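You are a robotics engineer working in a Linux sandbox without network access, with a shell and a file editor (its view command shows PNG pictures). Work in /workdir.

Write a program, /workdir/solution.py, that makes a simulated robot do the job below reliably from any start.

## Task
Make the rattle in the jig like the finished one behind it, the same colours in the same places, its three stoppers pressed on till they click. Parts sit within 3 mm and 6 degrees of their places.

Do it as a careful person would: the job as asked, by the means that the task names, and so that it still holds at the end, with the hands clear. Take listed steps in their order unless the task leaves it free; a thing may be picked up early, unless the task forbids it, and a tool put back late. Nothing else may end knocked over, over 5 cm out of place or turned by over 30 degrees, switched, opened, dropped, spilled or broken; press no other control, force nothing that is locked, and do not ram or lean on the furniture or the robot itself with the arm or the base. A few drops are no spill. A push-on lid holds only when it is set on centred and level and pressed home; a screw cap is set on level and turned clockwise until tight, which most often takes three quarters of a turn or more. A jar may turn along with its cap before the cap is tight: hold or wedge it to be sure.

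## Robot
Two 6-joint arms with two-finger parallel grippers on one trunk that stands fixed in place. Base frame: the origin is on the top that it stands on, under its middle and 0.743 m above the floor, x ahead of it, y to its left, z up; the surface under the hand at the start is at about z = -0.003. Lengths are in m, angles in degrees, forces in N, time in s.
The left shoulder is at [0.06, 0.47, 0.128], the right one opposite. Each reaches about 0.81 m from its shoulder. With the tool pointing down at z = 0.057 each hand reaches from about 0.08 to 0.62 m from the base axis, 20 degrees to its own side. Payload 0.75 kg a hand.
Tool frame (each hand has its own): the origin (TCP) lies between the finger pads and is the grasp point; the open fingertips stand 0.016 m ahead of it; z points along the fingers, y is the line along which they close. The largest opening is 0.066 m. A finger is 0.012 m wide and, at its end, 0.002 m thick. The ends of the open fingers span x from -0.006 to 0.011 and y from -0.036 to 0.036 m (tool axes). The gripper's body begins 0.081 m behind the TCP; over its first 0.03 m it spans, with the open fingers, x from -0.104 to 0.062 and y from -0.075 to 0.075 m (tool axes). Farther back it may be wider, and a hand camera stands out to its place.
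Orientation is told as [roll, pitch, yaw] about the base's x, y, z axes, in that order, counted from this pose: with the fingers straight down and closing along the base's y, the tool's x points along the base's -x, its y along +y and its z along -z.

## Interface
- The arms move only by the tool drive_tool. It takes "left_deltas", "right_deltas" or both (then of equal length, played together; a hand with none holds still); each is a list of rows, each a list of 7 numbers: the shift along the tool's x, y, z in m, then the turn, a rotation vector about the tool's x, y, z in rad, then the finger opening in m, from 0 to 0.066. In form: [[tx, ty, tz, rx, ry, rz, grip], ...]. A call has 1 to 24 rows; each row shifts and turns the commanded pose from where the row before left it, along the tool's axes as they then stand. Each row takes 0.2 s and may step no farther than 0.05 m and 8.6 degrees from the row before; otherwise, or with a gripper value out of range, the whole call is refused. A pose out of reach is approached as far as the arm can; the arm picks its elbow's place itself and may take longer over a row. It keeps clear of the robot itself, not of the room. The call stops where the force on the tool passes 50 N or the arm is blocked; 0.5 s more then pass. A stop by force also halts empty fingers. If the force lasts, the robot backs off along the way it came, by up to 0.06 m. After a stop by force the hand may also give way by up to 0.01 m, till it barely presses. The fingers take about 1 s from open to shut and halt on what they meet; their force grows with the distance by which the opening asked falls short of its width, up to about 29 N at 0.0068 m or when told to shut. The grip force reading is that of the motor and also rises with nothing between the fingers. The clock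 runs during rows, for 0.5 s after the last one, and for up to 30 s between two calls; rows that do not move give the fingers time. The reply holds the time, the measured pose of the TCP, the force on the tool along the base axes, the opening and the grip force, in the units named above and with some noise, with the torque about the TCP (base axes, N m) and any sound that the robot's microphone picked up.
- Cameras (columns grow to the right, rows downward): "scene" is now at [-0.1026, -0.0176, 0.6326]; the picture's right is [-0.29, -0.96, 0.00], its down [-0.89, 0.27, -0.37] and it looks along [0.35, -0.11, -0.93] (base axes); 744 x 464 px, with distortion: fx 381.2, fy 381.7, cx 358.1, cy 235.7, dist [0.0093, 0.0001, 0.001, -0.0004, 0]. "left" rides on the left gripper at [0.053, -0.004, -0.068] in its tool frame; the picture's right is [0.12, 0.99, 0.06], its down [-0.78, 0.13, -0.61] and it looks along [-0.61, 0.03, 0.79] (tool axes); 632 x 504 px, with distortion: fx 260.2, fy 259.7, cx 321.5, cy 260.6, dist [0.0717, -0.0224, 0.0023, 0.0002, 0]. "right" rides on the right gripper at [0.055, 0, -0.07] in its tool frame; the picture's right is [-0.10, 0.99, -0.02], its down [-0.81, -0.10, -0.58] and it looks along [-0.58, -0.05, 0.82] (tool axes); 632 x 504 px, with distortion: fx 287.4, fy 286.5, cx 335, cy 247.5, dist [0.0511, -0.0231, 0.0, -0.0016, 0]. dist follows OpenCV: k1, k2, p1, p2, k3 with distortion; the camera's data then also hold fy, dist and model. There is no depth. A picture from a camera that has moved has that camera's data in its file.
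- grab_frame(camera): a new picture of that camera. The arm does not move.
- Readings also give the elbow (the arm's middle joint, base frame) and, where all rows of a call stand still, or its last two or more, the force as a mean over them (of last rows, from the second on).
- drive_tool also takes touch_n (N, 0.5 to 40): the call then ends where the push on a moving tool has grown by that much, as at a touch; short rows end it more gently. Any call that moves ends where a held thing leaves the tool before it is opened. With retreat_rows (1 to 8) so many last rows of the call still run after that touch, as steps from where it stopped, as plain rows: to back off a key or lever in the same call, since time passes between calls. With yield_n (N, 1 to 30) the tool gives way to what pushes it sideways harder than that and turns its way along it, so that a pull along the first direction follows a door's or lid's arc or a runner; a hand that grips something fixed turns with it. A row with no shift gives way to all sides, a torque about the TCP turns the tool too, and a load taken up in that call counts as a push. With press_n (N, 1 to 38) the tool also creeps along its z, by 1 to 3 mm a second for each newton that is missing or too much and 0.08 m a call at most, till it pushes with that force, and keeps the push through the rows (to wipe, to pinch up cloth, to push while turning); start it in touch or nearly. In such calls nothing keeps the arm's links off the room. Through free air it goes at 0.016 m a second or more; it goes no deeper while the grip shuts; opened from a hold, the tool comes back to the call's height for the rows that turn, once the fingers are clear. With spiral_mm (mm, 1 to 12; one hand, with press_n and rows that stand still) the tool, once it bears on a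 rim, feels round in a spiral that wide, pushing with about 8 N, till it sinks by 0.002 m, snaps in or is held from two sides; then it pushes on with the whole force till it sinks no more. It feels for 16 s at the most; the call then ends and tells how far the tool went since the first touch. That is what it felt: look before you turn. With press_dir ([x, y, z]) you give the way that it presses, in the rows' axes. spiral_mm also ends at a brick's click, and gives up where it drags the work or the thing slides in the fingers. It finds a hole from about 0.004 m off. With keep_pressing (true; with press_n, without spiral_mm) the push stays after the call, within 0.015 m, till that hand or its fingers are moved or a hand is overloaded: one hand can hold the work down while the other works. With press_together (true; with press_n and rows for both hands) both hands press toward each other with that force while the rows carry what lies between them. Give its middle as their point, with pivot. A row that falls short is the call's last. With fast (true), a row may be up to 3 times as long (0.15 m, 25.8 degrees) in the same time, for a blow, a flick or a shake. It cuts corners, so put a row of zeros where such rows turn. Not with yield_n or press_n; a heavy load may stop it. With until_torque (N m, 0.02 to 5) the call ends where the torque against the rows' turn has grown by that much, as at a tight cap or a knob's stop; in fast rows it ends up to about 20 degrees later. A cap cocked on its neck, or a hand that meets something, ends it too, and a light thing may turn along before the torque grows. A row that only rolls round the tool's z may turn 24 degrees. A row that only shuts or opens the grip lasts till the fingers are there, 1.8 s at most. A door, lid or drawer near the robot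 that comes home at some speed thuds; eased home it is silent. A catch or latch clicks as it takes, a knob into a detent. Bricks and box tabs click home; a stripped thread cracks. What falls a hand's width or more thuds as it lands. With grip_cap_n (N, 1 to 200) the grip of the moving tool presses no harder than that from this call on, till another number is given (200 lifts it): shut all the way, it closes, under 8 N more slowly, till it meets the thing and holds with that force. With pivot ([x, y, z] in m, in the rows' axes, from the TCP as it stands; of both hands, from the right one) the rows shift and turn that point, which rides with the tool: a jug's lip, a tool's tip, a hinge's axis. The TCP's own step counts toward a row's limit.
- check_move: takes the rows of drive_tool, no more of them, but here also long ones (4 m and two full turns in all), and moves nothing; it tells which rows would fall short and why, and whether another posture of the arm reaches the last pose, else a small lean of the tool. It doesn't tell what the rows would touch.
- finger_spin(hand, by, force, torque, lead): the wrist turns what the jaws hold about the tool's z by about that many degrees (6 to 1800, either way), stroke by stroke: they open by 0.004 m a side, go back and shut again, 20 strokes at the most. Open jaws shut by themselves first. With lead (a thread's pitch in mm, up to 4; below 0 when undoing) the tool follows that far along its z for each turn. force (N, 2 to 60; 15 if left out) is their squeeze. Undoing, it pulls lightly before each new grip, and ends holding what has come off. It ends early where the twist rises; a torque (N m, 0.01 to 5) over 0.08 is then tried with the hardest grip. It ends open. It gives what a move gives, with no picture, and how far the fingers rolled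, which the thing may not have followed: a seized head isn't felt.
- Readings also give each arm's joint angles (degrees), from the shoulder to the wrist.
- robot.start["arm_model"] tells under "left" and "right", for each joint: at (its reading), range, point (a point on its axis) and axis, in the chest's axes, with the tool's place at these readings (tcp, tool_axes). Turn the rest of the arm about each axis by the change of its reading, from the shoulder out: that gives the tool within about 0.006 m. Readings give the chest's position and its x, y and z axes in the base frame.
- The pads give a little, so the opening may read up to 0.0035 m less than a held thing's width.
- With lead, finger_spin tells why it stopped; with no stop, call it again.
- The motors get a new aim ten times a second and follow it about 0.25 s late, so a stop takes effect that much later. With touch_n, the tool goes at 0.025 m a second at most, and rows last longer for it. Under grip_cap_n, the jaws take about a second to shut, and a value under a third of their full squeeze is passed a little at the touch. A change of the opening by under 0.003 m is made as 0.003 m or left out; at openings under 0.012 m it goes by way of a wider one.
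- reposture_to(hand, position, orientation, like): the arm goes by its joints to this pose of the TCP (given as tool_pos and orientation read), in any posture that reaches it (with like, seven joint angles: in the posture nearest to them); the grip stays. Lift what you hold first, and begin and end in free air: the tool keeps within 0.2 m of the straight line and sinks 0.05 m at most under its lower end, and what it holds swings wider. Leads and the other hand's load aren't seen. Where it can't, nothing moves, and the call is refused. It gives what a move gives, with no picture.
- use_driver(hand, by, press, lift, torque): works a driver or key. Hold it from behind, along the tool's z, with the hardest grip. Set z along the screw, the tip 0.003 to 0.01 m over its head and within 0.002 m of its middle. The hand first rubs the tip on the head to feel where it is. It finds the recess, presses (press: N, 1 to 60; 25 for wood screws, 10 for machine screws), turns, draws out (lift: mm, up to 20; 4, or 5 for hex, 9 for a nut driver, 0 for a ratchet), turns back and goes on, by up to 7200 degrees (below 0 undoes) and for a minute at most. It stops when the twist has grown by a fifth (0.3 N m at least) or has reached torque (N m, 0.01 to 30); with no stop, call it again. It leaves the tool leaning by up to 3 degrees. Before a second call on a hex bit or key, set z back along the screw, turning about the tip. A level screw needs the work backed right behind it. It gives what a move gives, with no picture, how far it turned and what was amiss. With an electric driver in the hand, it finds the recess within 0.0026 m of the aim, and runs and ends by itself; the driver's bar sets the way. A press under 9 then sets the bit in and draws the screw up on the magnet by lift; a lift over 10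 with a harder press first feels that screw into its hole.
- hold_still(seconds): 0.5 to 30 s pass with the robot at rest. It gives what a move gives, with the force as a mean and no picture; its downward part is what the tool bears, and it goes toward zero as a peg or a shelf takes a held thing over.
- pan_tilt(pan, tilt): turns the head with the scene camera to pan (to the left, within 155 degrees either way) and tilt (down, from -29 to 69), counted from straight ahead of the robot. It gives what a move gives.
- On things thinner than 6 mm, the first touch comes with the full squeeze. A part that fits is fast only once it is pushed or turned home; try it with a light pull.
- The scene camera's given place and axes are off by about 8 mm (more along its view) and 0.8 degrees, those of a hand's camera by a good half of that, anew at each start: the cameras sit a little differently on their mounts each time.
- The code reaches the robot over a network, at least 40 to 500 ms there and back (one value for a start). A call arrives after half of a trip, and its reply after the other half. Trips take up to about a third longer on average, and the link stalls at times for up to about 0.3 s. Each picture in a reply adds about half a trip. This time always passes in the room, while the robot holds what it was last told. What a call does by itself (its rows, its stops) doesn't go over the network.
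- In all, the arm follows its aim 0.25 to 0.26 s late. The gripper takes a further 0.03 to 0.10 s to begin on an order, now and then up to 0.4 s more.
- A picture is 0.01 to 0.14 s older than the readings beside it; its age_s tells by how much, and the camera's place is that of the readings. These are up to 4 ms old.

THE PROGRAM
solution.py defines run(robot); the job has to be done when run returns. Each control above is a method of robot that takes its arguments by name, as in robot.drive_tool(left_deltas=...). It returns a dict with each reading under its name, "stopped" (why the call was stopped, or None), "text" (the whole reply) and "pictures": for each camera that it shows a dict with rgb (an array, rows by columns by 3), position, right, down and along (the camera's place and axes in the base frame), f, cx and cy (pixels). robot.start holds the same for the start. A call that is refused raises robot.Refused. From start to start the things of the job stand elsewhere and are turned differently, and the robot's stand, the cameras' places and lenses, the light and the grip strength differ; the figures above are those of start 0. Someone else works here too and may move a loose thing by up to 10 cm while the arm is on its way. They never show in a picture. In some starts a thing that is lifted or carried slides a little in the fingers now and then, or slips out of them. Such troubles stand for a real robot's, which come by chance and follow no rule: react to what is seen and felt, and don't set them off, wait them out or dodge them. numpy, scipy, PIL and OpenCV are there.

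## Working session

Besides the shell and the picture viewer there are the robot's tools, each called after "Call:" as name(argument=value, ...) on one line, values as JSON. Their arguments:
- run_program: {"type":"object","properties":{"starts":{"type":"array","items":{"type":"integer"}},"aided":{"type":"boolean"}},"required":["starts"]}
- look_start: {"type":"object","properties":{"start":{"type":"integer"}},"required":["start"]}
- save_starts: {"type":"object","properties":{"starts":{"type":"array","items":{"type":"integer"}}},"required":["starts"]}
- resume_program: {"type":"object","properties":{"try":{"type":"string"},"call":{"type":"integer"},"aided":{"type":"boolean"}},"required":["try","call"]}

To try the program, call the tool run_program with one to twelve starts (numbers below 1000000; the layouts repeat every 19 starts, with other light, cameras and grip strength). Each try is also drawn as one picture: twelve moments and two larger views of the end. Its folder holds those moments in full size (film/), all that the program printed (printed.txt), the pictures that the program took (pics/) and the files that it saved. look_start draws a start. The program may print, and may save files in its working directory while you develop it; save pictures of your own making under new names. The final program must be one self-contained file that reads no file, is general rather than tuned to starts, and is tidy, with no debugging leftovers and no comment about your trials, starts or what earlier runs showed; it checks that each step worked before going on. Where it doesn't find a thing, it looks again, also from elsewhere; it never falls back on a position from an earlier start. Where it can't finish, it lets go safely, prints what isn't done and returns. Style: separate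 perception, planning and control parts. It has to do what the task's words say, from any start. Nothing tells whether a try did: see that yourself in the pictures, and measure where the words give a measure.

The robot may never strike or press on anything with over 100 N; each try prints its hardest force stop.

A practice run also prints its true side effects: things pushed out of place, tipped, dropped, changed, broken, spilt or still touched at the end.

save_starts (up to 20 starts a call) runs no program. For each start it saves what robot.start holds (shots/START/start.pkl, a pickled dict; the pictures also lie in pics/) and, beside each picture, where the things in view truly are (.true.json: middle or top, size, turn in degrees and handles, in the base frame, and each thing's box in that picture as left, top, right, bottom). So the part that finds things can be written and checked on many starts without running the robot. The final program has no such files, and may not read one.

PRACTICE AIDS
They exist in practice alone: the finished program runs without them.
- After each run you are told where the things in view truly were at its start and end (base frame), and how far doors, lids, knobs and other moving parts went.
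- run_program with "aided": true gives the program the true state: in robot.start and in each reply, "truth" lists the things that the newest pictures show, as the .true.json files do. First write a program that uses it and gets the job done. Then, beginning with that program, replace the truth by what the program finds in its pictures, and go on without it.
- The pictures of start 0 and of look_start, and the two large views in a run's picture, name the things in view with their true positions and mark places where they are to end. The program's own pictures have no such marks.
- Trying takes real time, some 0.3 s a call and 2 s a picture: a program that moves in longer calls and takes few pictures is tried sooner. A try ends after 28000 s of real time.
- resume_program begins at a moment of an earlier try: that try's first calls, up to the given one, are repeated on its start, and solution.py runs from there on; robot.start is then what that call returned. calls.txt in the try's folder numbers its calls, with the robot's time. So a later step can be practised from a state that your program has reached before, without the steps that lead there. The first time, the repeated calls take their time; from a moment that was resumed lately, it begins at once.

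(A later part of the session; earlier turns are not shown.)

```bash
cd /workdir && wc -l src/* && cat dev/build.py && ls runs | tail -20
```

```text
  146 src/10_geometry.py
  105 src/20_things.py
  177 src/30_views.py
  246 src/32_jig.py
  155 src/34_parts.py
  153 src/36_bench.py
  241 src/40_planning.py
  153 src/50_control.py
  419 src/60_job.py
 1795 total
import sys,glob,os
os.chdir('/workdir')
src='\n\n'.join(open(f).read() for f in sorted(glob.glob('src/*.py')))
open('dev/S.py','w').write(src)
if len(sys.argv)>1:
    extra=''.join('\n\n'+open(f'dev/{a}.py').read() for a in sys.argv[1:] if a!='final')
    open('solution.py','w').write(src+extra)
print(src.count('\n'),'lines')
022_start4
025_start105
025_start106
025_start114
025_start118
025_start120
025_start31
025_start36
025_start4
026_start105
027_start105
028_start105
029_start38
029_start40
029_start41
029_start43
029_start45
029_start46
029_start49
029_start51
```

```bash
cd /workdir && cat src/60_job*
```

```text
# ======================================================================================
# The job
# ======================================================================================


SQUEEZE = {CAP: 12, BEAD: 20, STOPPER: 20}  # newtons at the most
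LIGHT_GRIP = 3
PINCH = (200, 4)  # hard, to shut against the table's friction, then light, lest the cone be squeezed out


class GiveUp(Exception):
    """The job cannot be finished."""


class Assembler:
    def __init__(self, robot):
        start = robot.start
        kinematics = {side: Kinematics(start["arm_model"][side], start["chest position"]) for side in SIDES}
        brackets = {side: invert(read_pose(start, side)) @ View(side, start["pictures"][side]).nominal for side in SIDES}
        self.robot = robot
        self.calibration = Calibration(kinematics, brackets)
        self.bench = Bench(self.calibration)
        self.planner = Planner(self.bench)
        self.arms = {side: Arm(robot, side, self.calibration) for side in SIDES}
        self.parked = set()
        self.arm = self.arms["right"]
        self.held = None  # the part in the working hand, in the tool's frame
        self.passed = None  # a part that has just been laid on the handle
        self.unchecked = False  # whether a part has been at a pin since that pin was last looked at
        self.setbacks = 0
        self.pattern = None

    @property
    def variation(self):
        """An angle that changes with each setback, so that a step is not tried the same way again."""
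        return (0, 35, -35, 70, -70)[self.setbacks % 5] * DEG

    @property
    def standard(self):
        """How much of the jig's outline a first fit must meet; less after a setback, for the light may be poor."""
        return 0.6 - 0.05 * self.setbacks

    # ---- moving about

    def go(self, poses, width=None):
        """Take the working arm to the first of these poses to which there is a clear path."""
        arm = self.arm
        width = arm.width if width is None else width
        for pose in itertools.islice(poses, 6):
            path = self.planner.route(arm.side, arm.pose, pose, max(width, arm.opening))
            if path is not None:
                self.parked.discard(arm.side)
                arm.width = min(width, MAX_OPENING)
                arm.follow(path)
                return pose
        raise NoWay(f"the {arm.side} arm has no clear way")

    def park(self, *sides):
        for side in sorted(set(sides) - self.parked):
            self.arm = self.arms[side]
            self.go(self.planner.parkings(side))
            self.parked.add(side)

    def work_with(self, side):
        self.park(*set(SIDES) - {side})
        self.arm = self.arms[side]
        return self.arm

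    def hand_view(self, point, yaw, height, behind, aside=0.0):
        """A view of a point by the working hand, or None if the hand cannot get there."""
        try:
            self.go(self.planner.viewpoints(self.arm.side, point, yaw, height, behind, aside), MAX_OPENING)
        except NoWay:
            return None
        return self.arm.look()

    def head_view(self, pan=0.0, tilt=60.0):
        self.robot.pan_tilt(pan=pan, tilt=tilt)
        view = View("scene", self.robot.grab_frame(camera="scene")["pictures"]["scene"])
        self.calibration.place(view)
        return view

    # ---- getting ready

    def find_jig_and_stand(self):
        for side, arm in self.arms.items():
            raised = shifted(arm.pose, UP * np.clip(0.22 - arm.pose[2, 3], 0, 0.02))
            drawn_in = self.planner.drawn_in(side, self.planner.bearing(side, raised[:3, 3]))
            arm.follow(self.planner.swing(side, raised, drawn_in, 0)[1:])
        for pan, tilt in HEAD_POSES:
            view = self.head_view(pan, tilt)
            if self.calibration.find_jig(view, self.standard) and self.bench.find_stand(view):
                return True
        self.setbacks += 1
        return False

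    def calibrate(self, side):
        """Show a hand's camera the jig from several sides."""
        self.work_with(side)
        calibration = self.calibration
        near, far = (0.09, 0.0) if side == self.planner.threading_side() else (-0.09, -0.03)
        views, fitted, before = [], 0, (calibration.state, calibration.covariance)
        for x, swerve, height in ((near, 0, 0.22), (far, 60, 0.18), (near, 120, 0.18), (near, -60, 0.18), (far, -100, 0.18),
                                  (far, 30, 0.25), (near, -30, 0.25), (near, 90, 0.2), (far, 0, 0.18)):
            point = apply(calibration.jig(), [x, 0, PADDLE_TOP])
            view = self.hand_view(point, self.planner.bearing(side, point) + swerve * DEG + self.variation, height, height / 4)
            if view is not None:
                views.append(view)
                fitted += calibration.track_jig(view, self.standard, first=fitted == 0) is not None
            if fitted >= 5:
                break
        if fitted >= 4 and calibration.learn_from_fingers(views):
            return True
        calibration.state, calibration.covariance = before
        self.setbacks += 1
        return False

    def read_pattern(self):
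        """Read the finished rattle's colours till two views agree."""
        self.work_with(self.planner.threading_side())
        readings = []
        for swerve, behind in ((0, 0.18), (12, 0.18), (-12, 0.18), (0, 0.22), (25, 0.22), (-25, 0.22), (0, 0.26)):
            stand = self.bench.stand
            point = apply(stand @ ON_STAND, [PIN_X[1], 0, SEATS[1]])
            view = self.hand_view(point, heading(stand[:, 1]) + swerve * DEG, 0.55 * behind, behind)
            self.pattern = self.bench.read_pattern(view) if view and self.bench.find_stand(view) else None
            if self.pattern and self.pattern in readings:
                return True
            readings.append(self.pattern)
        return False

    def survey(self, pan=0.0, tilt=60.0):
        """Look over the whole table with the head camera; tells whether parts may lie on it."""
        self.park(*SIDES)
        view = self.head_view(pan, tilt)
        self.calibration.learn_from_jig(view)
        self.bench.find_boards(view)
        self.bench.spot_parts(view)
        return bool(self.bench.parts)

    # ---- finding a part

    def inspect(self, point, height=0.135):
        """Look at a place from two sides; gives the parts that are seen there."""
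        self.work_with(self.planner.side_for(point))
        yaw = self.planner.bearing(self.arm.side, point) + self.variation
        views = [self.hand_view(point, yaw, height, height / 5, aside) for aside in (-0.03, 0.03)]
        return self.bench.examine(views, point) if all(views) else []

    def follow_leads(self, colour):
        """Visit the places where the map has a part of this colour; gives the first that is there, or None."""
        for _ in range(8):
            leads = [part for part in self.bench.parts if part.colour == colour]
            if not leads:
                break
            lead = max(leads, key=lambda part: part.score)
            for part in sorted(self.inspect(lead.centre), key=lambda part: length(part.centre - lead.centre)):
                if (part.colour == colour and length(part.centre - lead.centre) < 0.03
                        and self.planner.side_for(part.centre, self.arm.side) == self.arm.side):
                    return part
            lead.score -= 0.4
            self.bench.parts = [part for part in self.bench.parts if part is not lead] + [lead] * int(lead.score > 3)
            self.setbacks += 1
        return None

    def find(self, colour):
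        """A loose part of this colour, with the hand that is to take it at work."""
        if self.passed is not None:
            part, self.passed = self.passed, None
            self.work_with(self.planner.threading_side())
            return part
        searches = [functools.partial(self.survey, *angles) for angles in HEAD_POSES]
        searches += [functools.partial(self.inspect, point, 0.18) for point in self.planner.sweep(SHAPES[colour])]
        for search in searches:
            part = self.follow_leads(colour)
            if part is not None:
                part.score = JUST_HANDLED
                return part
            self.bench.missing = colour
            search()
        raise GiveUp(f"no {colour} {SHAPES[colour].name} was found")

    # ---- handling a part

    def sight(self, part, search):
        """The part as the working hand sees it now."""
        view = self.arm.look()
        if self.planner.on_rest(part.centre):
            self.calibration.learn_from_jig(view.without([part.points], 10))
        part = refit(view, part, np.radians([2, 2, 8]), 1.2 * MM, search)
        if part is None:
            raise Mishap("the part is no longer where it was")
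        return part

    def approach(self, part):
        """Bring the open fingers over a part; gives the grasp that they are set for."""
        for rough in (False, True):
            for grasp in self.planner.grasps(self.arm.side, part, facing(self.arm.pose) + self.variation, rough)[:16:2]:
                try:
                    self.go([backed_off(grasp.pose, 22 * MM)], grasp.opening)
                    return grasp
                except NoWay:
                    continue
        raise Mishap("there is no room for the fingers")

    def straddle(self, part, grasp):
        """Lower the open fingers around a part, evenly on both sides; gives the part as last seen."""
        arm, planner = self.arm, self.planner

        def pose_for(seen):
            return shifted(grasp.pose, planner.grip_point(seen) - planner.grip_point(part))

        near = self.sight(part, 8 * MM)
        arm.settle(backed_off(pose_for(near), 15 * MM), 1 * MM, 3 * MM)
        arm.glide(shifted(pose_for(near), -UP * 8 * MM * grasp.pinch), 4 * MM)
        for _ in range(4):
            near = self.sight(near, 4 * MM)
            miss = apply(invert(arm.pose) @ pose_for(near), PAD) - PAD
            if grasp.pinch or (abs(miss) < np.array([1.5, 0.7 if part.shape is CAP else 1.2, 1.5]) * MM).all():
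                break
            arm.settle(pose_for(near), 0.7 * MM, 1.3 * MM)
        return near

    def pick(self, part):
        arm = self.arm
        grasp = self.approach(part)
        near = self.straddle(part, grasp)
        for squeeze in PINCH if grasp.pinch else [SQUEEZE[part.shape]]:
            arm.set_width(2 * part.radius - 7 * MM, squeeze)
        if abs(arm.opening - 2 * part.radius) > (5 if grasp.pinch or grasp.rough else 3) * MM:
            raise Mishap("the fingers have not closed squarely on the part")
        held = near.seen_in(invert(arm.pose))
        held.pose[1, 3] = 0
        if held.shape is BEAD and held.axis[2] > 0:
            held.pose = held.pose @ frame(turn(y=np.pi))
        self.held = held
        self.bench.parts.remove(part)
        arm.rise(0.04 if grasp.pinch else 0.03)
        self.check_held()

    def check_held(self):
        """See how the held part sits in the fingers; gives the view with that part hidden."""
        view = self.arm.look()
        part = refit(view, self.held.seen_in(view.tool), 4 * DEG, 0.7 * MM, 6 * MM)
        if part is None or not self.arm.gripping:
            raise Mishap("the part does not sit in the fingers")
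        self.held = part.seen_in(invert(view.tool))
        return view.without([part.points])

    def let_go(self):
        self.arm.set_width(2 * self.held.radius + 12 * MM)
        self.held = None
        self.arm.rise(0.025)

    def lay(self, poses, drag=0.0):
        """Lay the held part down with the hand in one of these poses.

        With a drag, the hand comes down on a slant, from so far ahead to so far behind. A bottle top
        that is lightly held on its edge then catches on the table and swings top side up.
        """
        arm, held = self.arm, self.held
        low = shifted(self.go(shifted(pose, UP * 0.02) for pose in poses), -UP * 0.02)
        ahead = drag * unit(held.seen_in(low).axis * [1, 1, 0])
        arm.settle(shifted(low, ahead + UP * (8 * MM + drag / 3)), 1.5 * MM + drag / 8, 3 * MM)
        if drag:
            arm.set_width(arm.width, LIGHT_GRIP)
        arm.glide(shifted(low, -ahead), 4 * MM)
        arm.settle(shifted(low, -ahead), 2.5 * MM + drag / 4, 1.5 * MM)
        dropped = shifted(arm.pose @ held.pose, UP * (low - arm.pose)[2, 3])
        self.bench.parts.append(Thing(held.colour, dropped, JUST_HANDLED, np.eye(3) * (3 * MM) ** 2))
        arm.look()
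        self.let_go()

    def set_down(self):
        """Leave the held part upright for the threading hand: a bottle top on the handle, else on the table."""
        planner, side, held, rest = self.planner, self.arm.side, self.held, self.bench.rest
        taken = any(part.score > SEEN_TWICE and planner.on_rest(part.centre) for part in self.bench.parts)
        if held.shape is CAP and held.axis[2] < -np.cos(40 * DEG) and not taken:
            along = rest[:3, 0] * np.sign(rest[:3, 0] @ (rest[:3, 3] - planner.shoulder(side)))
            self.lay(planner.carries(side, held, rest[:3, 3], heading(along), 20 * DEG))
            self.passed = self.bench.parts[-1]
        elif held.shape is CAP and held.axis[2] > 0.3:
            self.lay(planner.on_edge(side, held), DRAG)
        else:
            self.lay(planner.on_table(side, held))

    def recover(self):
        """After a mishap: empty the hand and raise it. A part that it has lost is sought under it first."""
        arm, held = self.arm, self.held
        if held is not None and arm.gripping:
            arm.rise()
            self.set_down()
            return
        self.held = None
        under_hand = [*apply(arm.pose, PAD)[:2], self.calibration.table + 10 * MM]
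        arm.set_width(arm.width + 18 * MM * arm.closed)
        arm.rise()
        if held is not None:
            self.survey()
            self.bench.missing = held.colour
            self.bench.parts.append(Thing(held.colour, frame(origin=under_hand), JUST_HANDLED))

    # ---- at the jig

    def find_stick(self, view):
        stick = self.calibration.track_jig(view)
        if stick is None:
            raise Mishap("the jig is not in view")
        return stick

    def aim(self, pin):
        """The tool's pose in which the mouth of the held part's hole meets the pin's tip, by a new view."""
        tip = apply(self.find_stick(self.check_held()), [PIN_X[pin], 0, PIN_TOP])
        mouth = self.held.centre + self.held.axis * self.held.half * (1 if self.held.shape is CAP else -1)
        return frame(self.arm.pose[:3, :3], tip) @ frame(origin=-mouth)

    def thread(self, pin):
        """Bring the held part over a pin and down on it."""
        arm, jig = self.arm, self.calibration.jig()
        point = apply(jig, [PIN_X[pin], 8 * MM, PIN_TOP]) + UP * 0.018
        self.go(self.planner.carries(arm.side, self.held, point, heading(jig[:, 1]), 4 * DEG))
        goal = self.aim(pin)
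        arm.clicked, self.unchecked = False, True
        for _ in range(4):
            arm.glide(shifted(goal, UP * 11 * MM))
            arm.settle(shifted(goal, UP * 3 * MM), 1.5 * MM, 1.5 * MM)
            goal = self.aim(pin)
            arm.dip(goal, 10 * MM)
            goal = goal if arm.clicked else self.aim(pin)
            miss = (goal - arm.pose)[:3, 3]
            if arm.clicked or (miss[2] > 4.5 * MM and length(miss[:2]) < 4.5 * MM):
                self.let_go()
                return
            arm.rise(max(miss[2], 0) + 3 * MM)
        raise Mishap("the part does not go on the pin")

    def seated(self, colour, pin, needed):
        """Whether a part of this colour shows so much of its outline in the next place on a pin."""
        jig, place = self.calibration.jig(), seat(pin, self.calibration.filled[pin])
        arm = self.work_with(self.planner.threading_side())
        others = (self.hand_view((jig @ place)[:3, 3], heading(jig[:, 1]) + swerve, 0.13, 0.04) for swerve in (0.4, -0.4))
        for view in filter(None, itertools.chain([arm.look()], others)):
            stick = self.calibration.track_jig(view) if length((view.pose - jig @ place)[:3, 3]) < 0.22 else None
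            if stick is not None:
                part = refit(view, Thing(colour, stick @ place), 3 * DEG, [0.7 * MM, 0.7 * MM, 4 * MM], 5 * MM)
                if part and part.score > needed and length(part.centre - (stick @ place)[:3, 3]) < 5 * MM:
                    return True
        return False

    def mount(self, colour, pin):
        """Take a part one stage on, to the threading hand or onto the pin; tells whether it is seated."""
        doubtful = self.unchecked
        if not doubtful:
            self.pick(self.find(colour))
            if self.arm.side != self.planner.threading_side() or self.held.axis[2] > -np.cos(26 * DEG):
                self.set_down()
                return False
            self.thread(pin)
        seated, self.unchecked = self.seated(colour, pin, 0.7 if doubtful else 0.5), False
        self.calibration.filled[pin] += seated
        return seated

    def press_home(self, pin):
        """Press the stopper on a pin with both fingertips; tells whether it has clicked."""
        arm = self.arm
        if not arm.clicked:
            arm.set_width(4.5 * MM)
            top = apply(self.find_stick(arm.look()) @ seat(pin, 3), UP * (STOPPER.half + 1.5 * MM))
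            poses = [hand_pose(top, facing(arm.pose), own=TIP), frame(arm.pose[:3, :3], top) @ frame(origin=-TIP)]
            pose = poses[0] if self.planner.reaches(arm.side, poses[0], 0.03) else poses[1]
            arm.settle(shifted(pose, UP * 4 * MM), 0.8 * MM, 2 * MM)
            arm.glide(shifted(pose, -UP * 3 * MM), 2 * MM)
            arm.press()
            arm.rise(0.02)
        return arm.clicked

    # ---- the whole job

    def insist(self, failure, step, *arguments, times=3):
        """Repeat a step till it tells that it has worked, and put the hand in order after each mishap."""
        self.setbacks, upset = 0, False
        for _ in range(times):
            try:
                if upset:
                    self.recover()
                upset = False
                if step(*arguments):
                    return
            except Mishap:
                self.setbacks, upset = self.setbacks + 1, True
        raise GiveUp(failure)

    def assemble(self):
        self.insist("the jig and the finished rattle were not found", self.find_jig_and_stand)
        for side in sorted(SIDES, key=lambda side: side != self.planner.threading_side()):
            self.insist(f"the {side} hand's camera could not be calibrated", self.calibrate, side)
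        self.insist("the finished rattle's colours could not be read", self.read_pattern)
        self.insist("the table could not be looked over", self.survey)
        for layer, pin in itertools.product(range(4), range(3)):
            colour, self.bench.missing = self.pattern[pin][layer], None
            self.insist(f"the {colour} {LAYERS[layer].name} did not get onto pin {pin + 1}", self.mount, colour, pin, times=20)
            if LAYERS[layer] is STOPPER:
                self.insist(f"the stopper on pin {pin + 1} did not click", self.press_home, pin, times=6)

    def withdraw(self):
        """Leave both hands empty and clear of the work."""
        if self.held is not None or self.arm.closed:
            self.recover()
        self.park(*SIDES)
        return True


def run(robot):
    job = Assembler(robot)
    for stage in (job.assemble, functools.partial(job.insist, "the hands could not be drawn back", job.withdraw)):
        try:
            stage()
        except (GiveUp, robot.Refused) as failure:
            print(f"Not done: {failure}. The three pins hold {job.calibration.filled} of their 4 parts each.")
```

```bash
cd /workdir && cat src/50_control* src/34_parts*
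```

```text
# ======================================================================================
# Control
# ======================================================================================


class Mishap(Exception):
    """A step did not work out; it may be tried again."""


class NoWay(Mishap):
    """The arm cannot get to a place."""


def read_pose(reply, side):
    rotation = Rotation.from_euler("xyz", reply[f"{side}_orientation"], degrees=True).as_matrix()
    return frame(rotation @ FINGERS_DOWN, reply[f"{side}_tool_pos"])


class Arm:
    """Moves one hand to true poses, allowing for the joints' offsets and their friction."""

    PLAY = np.radians([0.12, 0.27, 0.32, 0.1, 0.14, 0.1])  # how far a moving joint trails its command
    PLAY_BY_REACH = np.radians([0, 1.55, 0, 0, 0, 0])
    STIFFNESS = np.array([100, 290, 250, 80, 50, 10])  # N m per radian
    HARDEST_PUSH = 43.0

    def __init__(self, robot, side, calibration):
        self.robot, self.side, self.calibration = robot, side, calibration
        self.kinematics = calibration.kinematics[side]
        self.reply = robot.start
        self.command = read_pose(self.reply, side)
        self.width = min(self.opening, MAX_OPENING)
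        self.lag = np.zeros(6)
        self.closed = self.clicked = False

    @property
    def opening(self):
        return self.reply[f"{self.side}_opening"]

    @property
    def gripping(self):
        return self.opening > self.width + 2 * MM

    @property
    def push(self):
        return self.reply[f"{self.side}_ft_force"][2]

    @property
    def joints(self):
        return self.kinematics.inverse(read_pose(self.reply, self.side))

    @property
    def pose(self):
        return self.kinematics.forward(self.joints + self.calibration.offsets(self.side))

    def drive(self, commands, **options):
        """Send commanded poses as rows, cut into steps that the robot accepts."""
        poses = [self.command]
        for command in commands:
            step = invert(poses[-1]) @ command
            count = int(max(length(step[:3, 3]) / 0.048, length(turn_vector(step[:3, :3])) / (8.4 * DEG))) + 1
            poses += [blend(poses[-1], command, (k + 1) / count) for k in range(count)]
        steps = [invert(before) @ after for before, after in zip(poses, poses[1:])]
        rows = [np.r_[step[:3, 3], turn_vector(step[:3, :3]), self.width].tolist() for step in steps]
        self.command = poses[-1]
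        for first in range(0, len(rows), 24):
            self.reply = self.robot.drive_tool(**{f"{self.side}_deltas": rows[first:first + 24]}, **options)
            self.clicked |= any(sound in str(self.reply.get("heard")) for sound in ("snap", "click"))
            trouble = self.reply["stopped"] or next((key for key in self.reply if "out of reach" in key), None)
            if trouble:
                self.command, self.lag = read_pose(self.reply, self.side), np.zeros(6)
                raise (Mishap if self.reply["stopped"] else NoWay)(trouble)

    def follow(self, path):
        """Pass through true poses; each joint's command leads it by its play."""
        joints = self.joints
        bias = np.clip(wrap(self.kinematics.inverse(self.command) - joints - self.lag), -4 * DEG, 4 * DEG)
        commands = []
        for pose in path:
            target = self.kinematics.inverse(pose) - self.calibration.offsets(self.side)
            play = self.PLAY + self.PLAY_BY_REACH * length((pose[:3, 3] - self.kinematics.shoulder)[:2])
            self.lag = np.clip(self.lag + 8 * (target - joints), -play, play)
            commands.append(self.kinematics.forward(self.kinematics.confined(target + bias + self.lag)))
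            joints = target
        self.drive(commands)

    def glide(self, goal, step=8 * MM):
        """Go straight to a pose in steps of the given length."""
        start = self.pose
        count = int(length((goal - start)[:3, 3]) / step) + 1
        self.follow([blend(start, goal, (k + 1) / count) for k in range(count)])

    def settle(self, goal, sideways=0.8 * MM, upward=1.0 * MM):
        """Correct the pose till the fingertips are where the goal has them; the wrist does the last bit."""
        for _ in range(8):
            pose = self.pose
            miss = apply(goal, PAD) - apply(pose, PAD)
            if miss[2] < 0 and self.push > 15:
                break
            if abs(miss[2]) > upward or length(miss[:2]) > max(3 * MM, sideways):
                self.follow([goal])
            elif length(miss[:2]) > sideways:
                wrist = apply(pose, -self.kinematics.links[2] * UP)
                lever = apply(pose, PAD) - wrist
                self.follow([frame(turn_between(lever, lever + miss * [1, 1, 0]), wrist) @ shifted(pose, -wrist)])
            else:
                break

    def set_width(self, width, squeeze=200):
        """Move the fingers and wait till they are there or have met something."""
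        self.closed = width < self.opening
        self.width = float(np.clip(width, 0, MAX_OPENING))
        for _ in range(6):
            before = self.opening
            self.drive([self.command] * 3, grip_cap_n=squeeze)
            if min(abs(self.opening - before), abs(self.opening - self.width)) < 1 * MM:
                break

    def nodded(self, pose, rise):
        """A pose raised by the shoulder joint alone."""
        reach = length((pose[:3, 3] - self.kinematics.shoulder)[:2])
        return self.kinematics.forward(self.kinematics.inverse(pose) - np.eye(6)[1] * rise / reach)

    def dip(self, entry, depth):
        """Go down exactly through a pose. Till then only the shoulder moves, as each joint that slips strays a little."""
        height = np.clip((self.pose - entry)[2, 3], 2.5 * MM, 5 * MM)
        self.settle(self.nodded(entry, height), 0.5 * MM, 1.5 * MM)
        nods = [self.nodded(self.pose, -drop) for drop in np.arange(2 * MM, height + 5 * MM, 2 * MM)]
        self.follow(nods + [blend(nods[-1], shifted(entry, -UP * depth), (k + 1) / 3) for k in range(3)])

    def rise(self, height=0.03):
        self.glide(shifted(self.pose, UP * height))

    def press(self):
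        """Push straight down, ever harder, till there is a click or the push is as hard as it may be.

        Each joint is wound up by the torque that the push asks of it, so that the fingertips do not drag.
        """
        start, joints = self.kinematics.inverse(self.command), self.kinematics.inverse(self.pose)
        levers = np.array([(apply(self.pose, TIP) - apply(self.kinematics.forward(joints + step), TIP))[2] / 1e-5
                           for step in 1e-5 * np.eye(6)])
        for force in np.arange(4, 64, 4):
            if self.clicked or self.push > self.HARDEST_PUSH:
                break
            self.drive([self.kinematics.forward(start + force * levers / self.STIFFNESS)])
        self.drive([blend(self.command, self.kinematics.forward(start), share) for share in (0.25, 0.5, 0.75, 1.0)])

    def look(self):
        """A new view of the hand's camera, with the fingers hidden."""
        view = View(self.side, self.robot.grab_frame(camera=self.side)["pictures"][self.side])
        view.opening = self.opening
        self.calibration.place(view)
        return view.without(finger_bodies(view))
# ======================================================================================
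# Perception: the parts
# ======================================================================================


def likeness(colour, colours):
    """How much like a thing of this colour pixels look: about 1 more on it than beside it."""
    red, green = np.moveaxis(chroma(colours), -1, 0)
    blue = np.maximum(-2 * (red + green) - 0.4, 0)
    if colour == "white":
        return 0.7 * np.log(colours.min(-1) + 12) - 0.8 * np.maximum(red + green, 0)
    if colour in ("black", "shaded white"):
        return -0.7 * np.log(colours.max(-1) + 12) - 0.7 * blue
    if colour == "sunlit orange":
        return 1.3 * glare(colours) + 0.8 * beyond_wood(likeness("orange", colours))
    bleached = np.clip((colours[..., :2].min(-1) - 195) / 80, 0, 0.4)
    level = {"red": 3 * (red - 0.7 * abs(green) - 0.04), "green": 4 * np.minimum(-red, green),
             "yellow": 2.5 * (green - 2 * abs(red)) + 0.2 + bleached, "blue": blue,
             "orange": 3.5 * np.minimum(red, 2 * green - red + 0.15) + 0.5, "wood": 4 * warmth(colours)}[colour]
    return np.maximum(level, 0)


def beyond_wood(level):
    """What is left of a likeness to orange when that of bare wood is taken off."""
    return np.maximum(level - 0.85, 0)


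def likeness_picture(view, colour):
    if colour not in view.cache:
        view.cache[colour] = likeness(colour, cv2.GaussianBlur(view.rgb, (0, 0), 1.0))
    return view.cache[colour]


def find_spots(view, colour, plane, half):
    """The places on a level plane that stand out like a part of this colour, the best first."""
    step = 2 * MM
    points = apply(plane, plane_grid(*half, step))
    pixels = view.project(points)
    level = view.sample(pixels, likeness_picture(view, colour))
    radius = SHAPES[colour].radius / step
    smooth = cv2.GaussianBlur(beyond_wood(level) if colour == "orange" else level, (0, 0), 0.8)
    within, around = (np.sort([shift_image(smooth, offset[:2], order=0, mode="nearest") for offset in circle(ring, count=12)], 0)
                      for ring in (0.5 * radius, radius + 3.5))
    scores = (within[:9].mean(0) - around[7:11].mean(0)) * view.shows(pixels)
    peaks = (scores > 0.08) & (scores == cv2.dilate(scores, np.ones((2 * round(1.3 * radius) + 1,) * 2)))
    return sorted(zip(scores[peaks], points[peaks]), key=lambda spot: -spot[0])


def loop_in_picture(view, pose, loop):
    """The pixels of a closed loop given in a thing's frame, and its outward normals."""
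    pixels = view.project(apply(pose, loop))
    normals = unit((np.roll(pixels, 1, 0) - np.roll(pixels, -1, 0))[:, ::-1] * [-1, 1])
    return pixels, normals * np.sign(((pixels - pixels.mean(0)) * normals).sum())


def outline_of(view, shape, pose):
    return silhouette(shape.points, apply(invert(pose), view.pose[:3, 3]), 64 if shape.radius < 0.02 else 150)


def outline_contrast(view, thing, offsets=np.zeros((1, 1, 2))):
    """How much more like a thing it looks just inside its outline than outside, for each shift of it."""
    pixels, normals = loop_in_picture(view, thing.pose, outline_of(view, thing.shape, thing.pose))
    level = likeness_picture(view, thing.colour)
    inside, outside = (view.sample(pixels + offsets + way * normals, level) for way in (-3, 3))
    shown = view.shows(pixels + offsets)
    return (np.clip(inside - outside, -0.5, 0.5) * shown).sum(1) / np.maximum(shown.sum(1), 0.6 * len(pixels))


def fit_thing(view, thing, turns, shifts, search):
    """Fit a thing to a view: the thing in its new pose, scored by the share of its outline that is met.

    turns and shifts tell by how much it may have moved, about and along the base's axes; search is
    how far away it is looked for. Blur and glare swell an outline, so that is fitted as well.
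    """
    shape = thing.shape

    def posed(values):
        return frame(turn(*values[:3]) @ thing.pose[:3, :3], thing.centre + values[3:6])

    def edges(pixels, normals, reach):
        return find_edges(view, pixels, normals, reach, lambda colours: likeness(thing.colour, colours), 0.4)

    def measure(values, reach):
        loops = [(outline_of(view, shape, posed(values)), edges, 0.5 if shape.ring else 1.0, 1)]
        if shape.ring and unit(apply(invert(posed(values)), view.pose[:3, 3]))[2] > 0.35:
            loops.append((circle(shape.ring, shape.half, 32), functools.partial(find_ridges, view), 2.0, 0))
        tried, matches = 0, []
        for points, finder, weight, swelling in loops:
            pixels, normals = loop_in_picture(view, posed(values), points)
            found, strength = finder(pixels + swelling * values[6] * normals, normals, reach)
            used = view.shows(pixels) & (strength > 0.07)
            tried += view.shows(pixels).sum()
            matches.append((points[used], found[used], weight * normals[used], np.full(used.sum(), weight * swelling)))
        points, found, normals, swelling = (np.concatenate(column) for column in zip(*matches))
        return tried, lambda v: ((view.project(apply(posed(v), points)) - found) * normals).sum(1) + swelling * v[6]

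    if apply(invert(view.pose), thing.centre)[2] < 0.03:
        return Thing(thing.colour, thing.pose)
    span = search * view.focal[0] / length(thing.centre - view.pose[:3, 3])
    offsets = plane_grid(span, span, 2)[..., :2].reshape(-1, 1, 2)
    scores = outline_contrast(view, thing, offsets) * (1 - 0.15 * length(offsets[:, 0]) / (span + 2))
    outline = outline_of(view, shape, thing.pose)
    expected = view.project(apply(thing.pose, outline))
    target, weights = expected + offsets[scores.argmax()], view.shows(expected)[:, None] / 3
    start = np.r_[np.zeros(6), 0.8 * (thing.colour == "white")]
    covariance = np.diag(np.r_[turns * np.ones(3), shifts * np.ones(3), 0.7] ** 2)
    covariance[3:6, 3:6] += thing.spread
    rough, _ = solve(lambda v: ((view.project(apply(posed(v), outline)) - target) * weights).ravel(),
                     start, start, covariance, 100.0)
    fit = fit_outline(measure, rough, start, covariance, (7, 5, 3, 3))
    return Thing(thing.colour, posed(fit.values), fit.matched / max(fit.tried, 30), fit.covariance[3:6, 3:6])


def refit(view, part, turns, shifts, search):
    """A known part fitted anew, where it is expected or a little way off, or None."""
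    best = Thing(part.colour, part.pose)
    for look, span in itertools.product([look for look in SHAPES if look.endswith(part.colour)], (search, 0)):
        found = fit_thing(view, replace(part, colour=look), turns, shifts, span)
        if found.score > best.score and outline_contrast(view, found)[0] > 0.04:
            best = replace(found, colour=part.colour)
        if best.score > 0.85:
            break
    return best if best.score > 0.5 else None


def recognised(view, part):
    """How surely a fitted outline is a part of its colour: up to 1, or 0 if too doubtful."""
    pixels = view.project(apply(part.pose, outline_of(view, part.shape, part.pose)))
    inside = np.vstack([pixels + share * (pixels.mean(0) - pixels) for share in (0.15, 0.35, 0.55)])
    sureness = (part.score + outline_contrast(view, part)[0]) / 1.5
    needed = 0.77 if abs(part.axis[2]) < 0.98 else 0.62 if part.shape is BEAD else 0.7
    if sureness < needed or view.shows(inside).mean() < 0.6:
        return 0
    colours = view.sample(inside[view.shows(inside)])
    hue, shaded_side = np.median(warmth(colours)), beyond_wood(np.percentile(likeness("orange", colours), 95))
    bluer_than_table = hue < np.percentile(warmth(view.rgb[::4, ::4]), 15) - 0.05
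    return sureness * {"blue": bluer_than_table, "black": hue < 0.2 and not bluer_than_table, "white": abs(hue) < 0.14,
                       "orange": hue > 0.3, "sunlit orange": hue > 0.16 and shaded_side > 0.2}.get(part.colour, True)


def locate_part(view, colour, point, scale, fallen):
    """The part that stands or lies near a point, or None. Only one that may have fallen is tried upside down."""
    def fitted(rotation, turns):
        return fit_thing(view, Thing(colour, frame(rotation * scale, point)), np.radians(turns), 10 * MM, 7 * MM)

    best = fitted(np.eye(3), 1.5)
    if best.score < 0.9 and colour != "sunlit orange":  # lying, that would pass for a piece of wood
        tilt, turns = (18, 6) if SHAPES[colour] is CAP else (90, [1.5, 1.5, 25])
        others = [(fitted(turn(z=angle * DEG) @ turn(y=tilt * DEG), turns), 0.08) for angle in range(0, 360, 40)]
        if fallen and SHAPES[colour] is not BEAD:
            others.append((fitted(turn(y=np.pi), 1.5), 0.16 if SHAPES[colour].ring else 0.08))
        other, handicap = max(others, key=lambda entry: entry[0].score - entry[1])
        best = other if other.score > max(best.score + handicap, 0.7) else best
    best.score = recognised(view, best) * (abs(best.centre - point)[2] < 25 * MM)
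    return best if best.score else None
```

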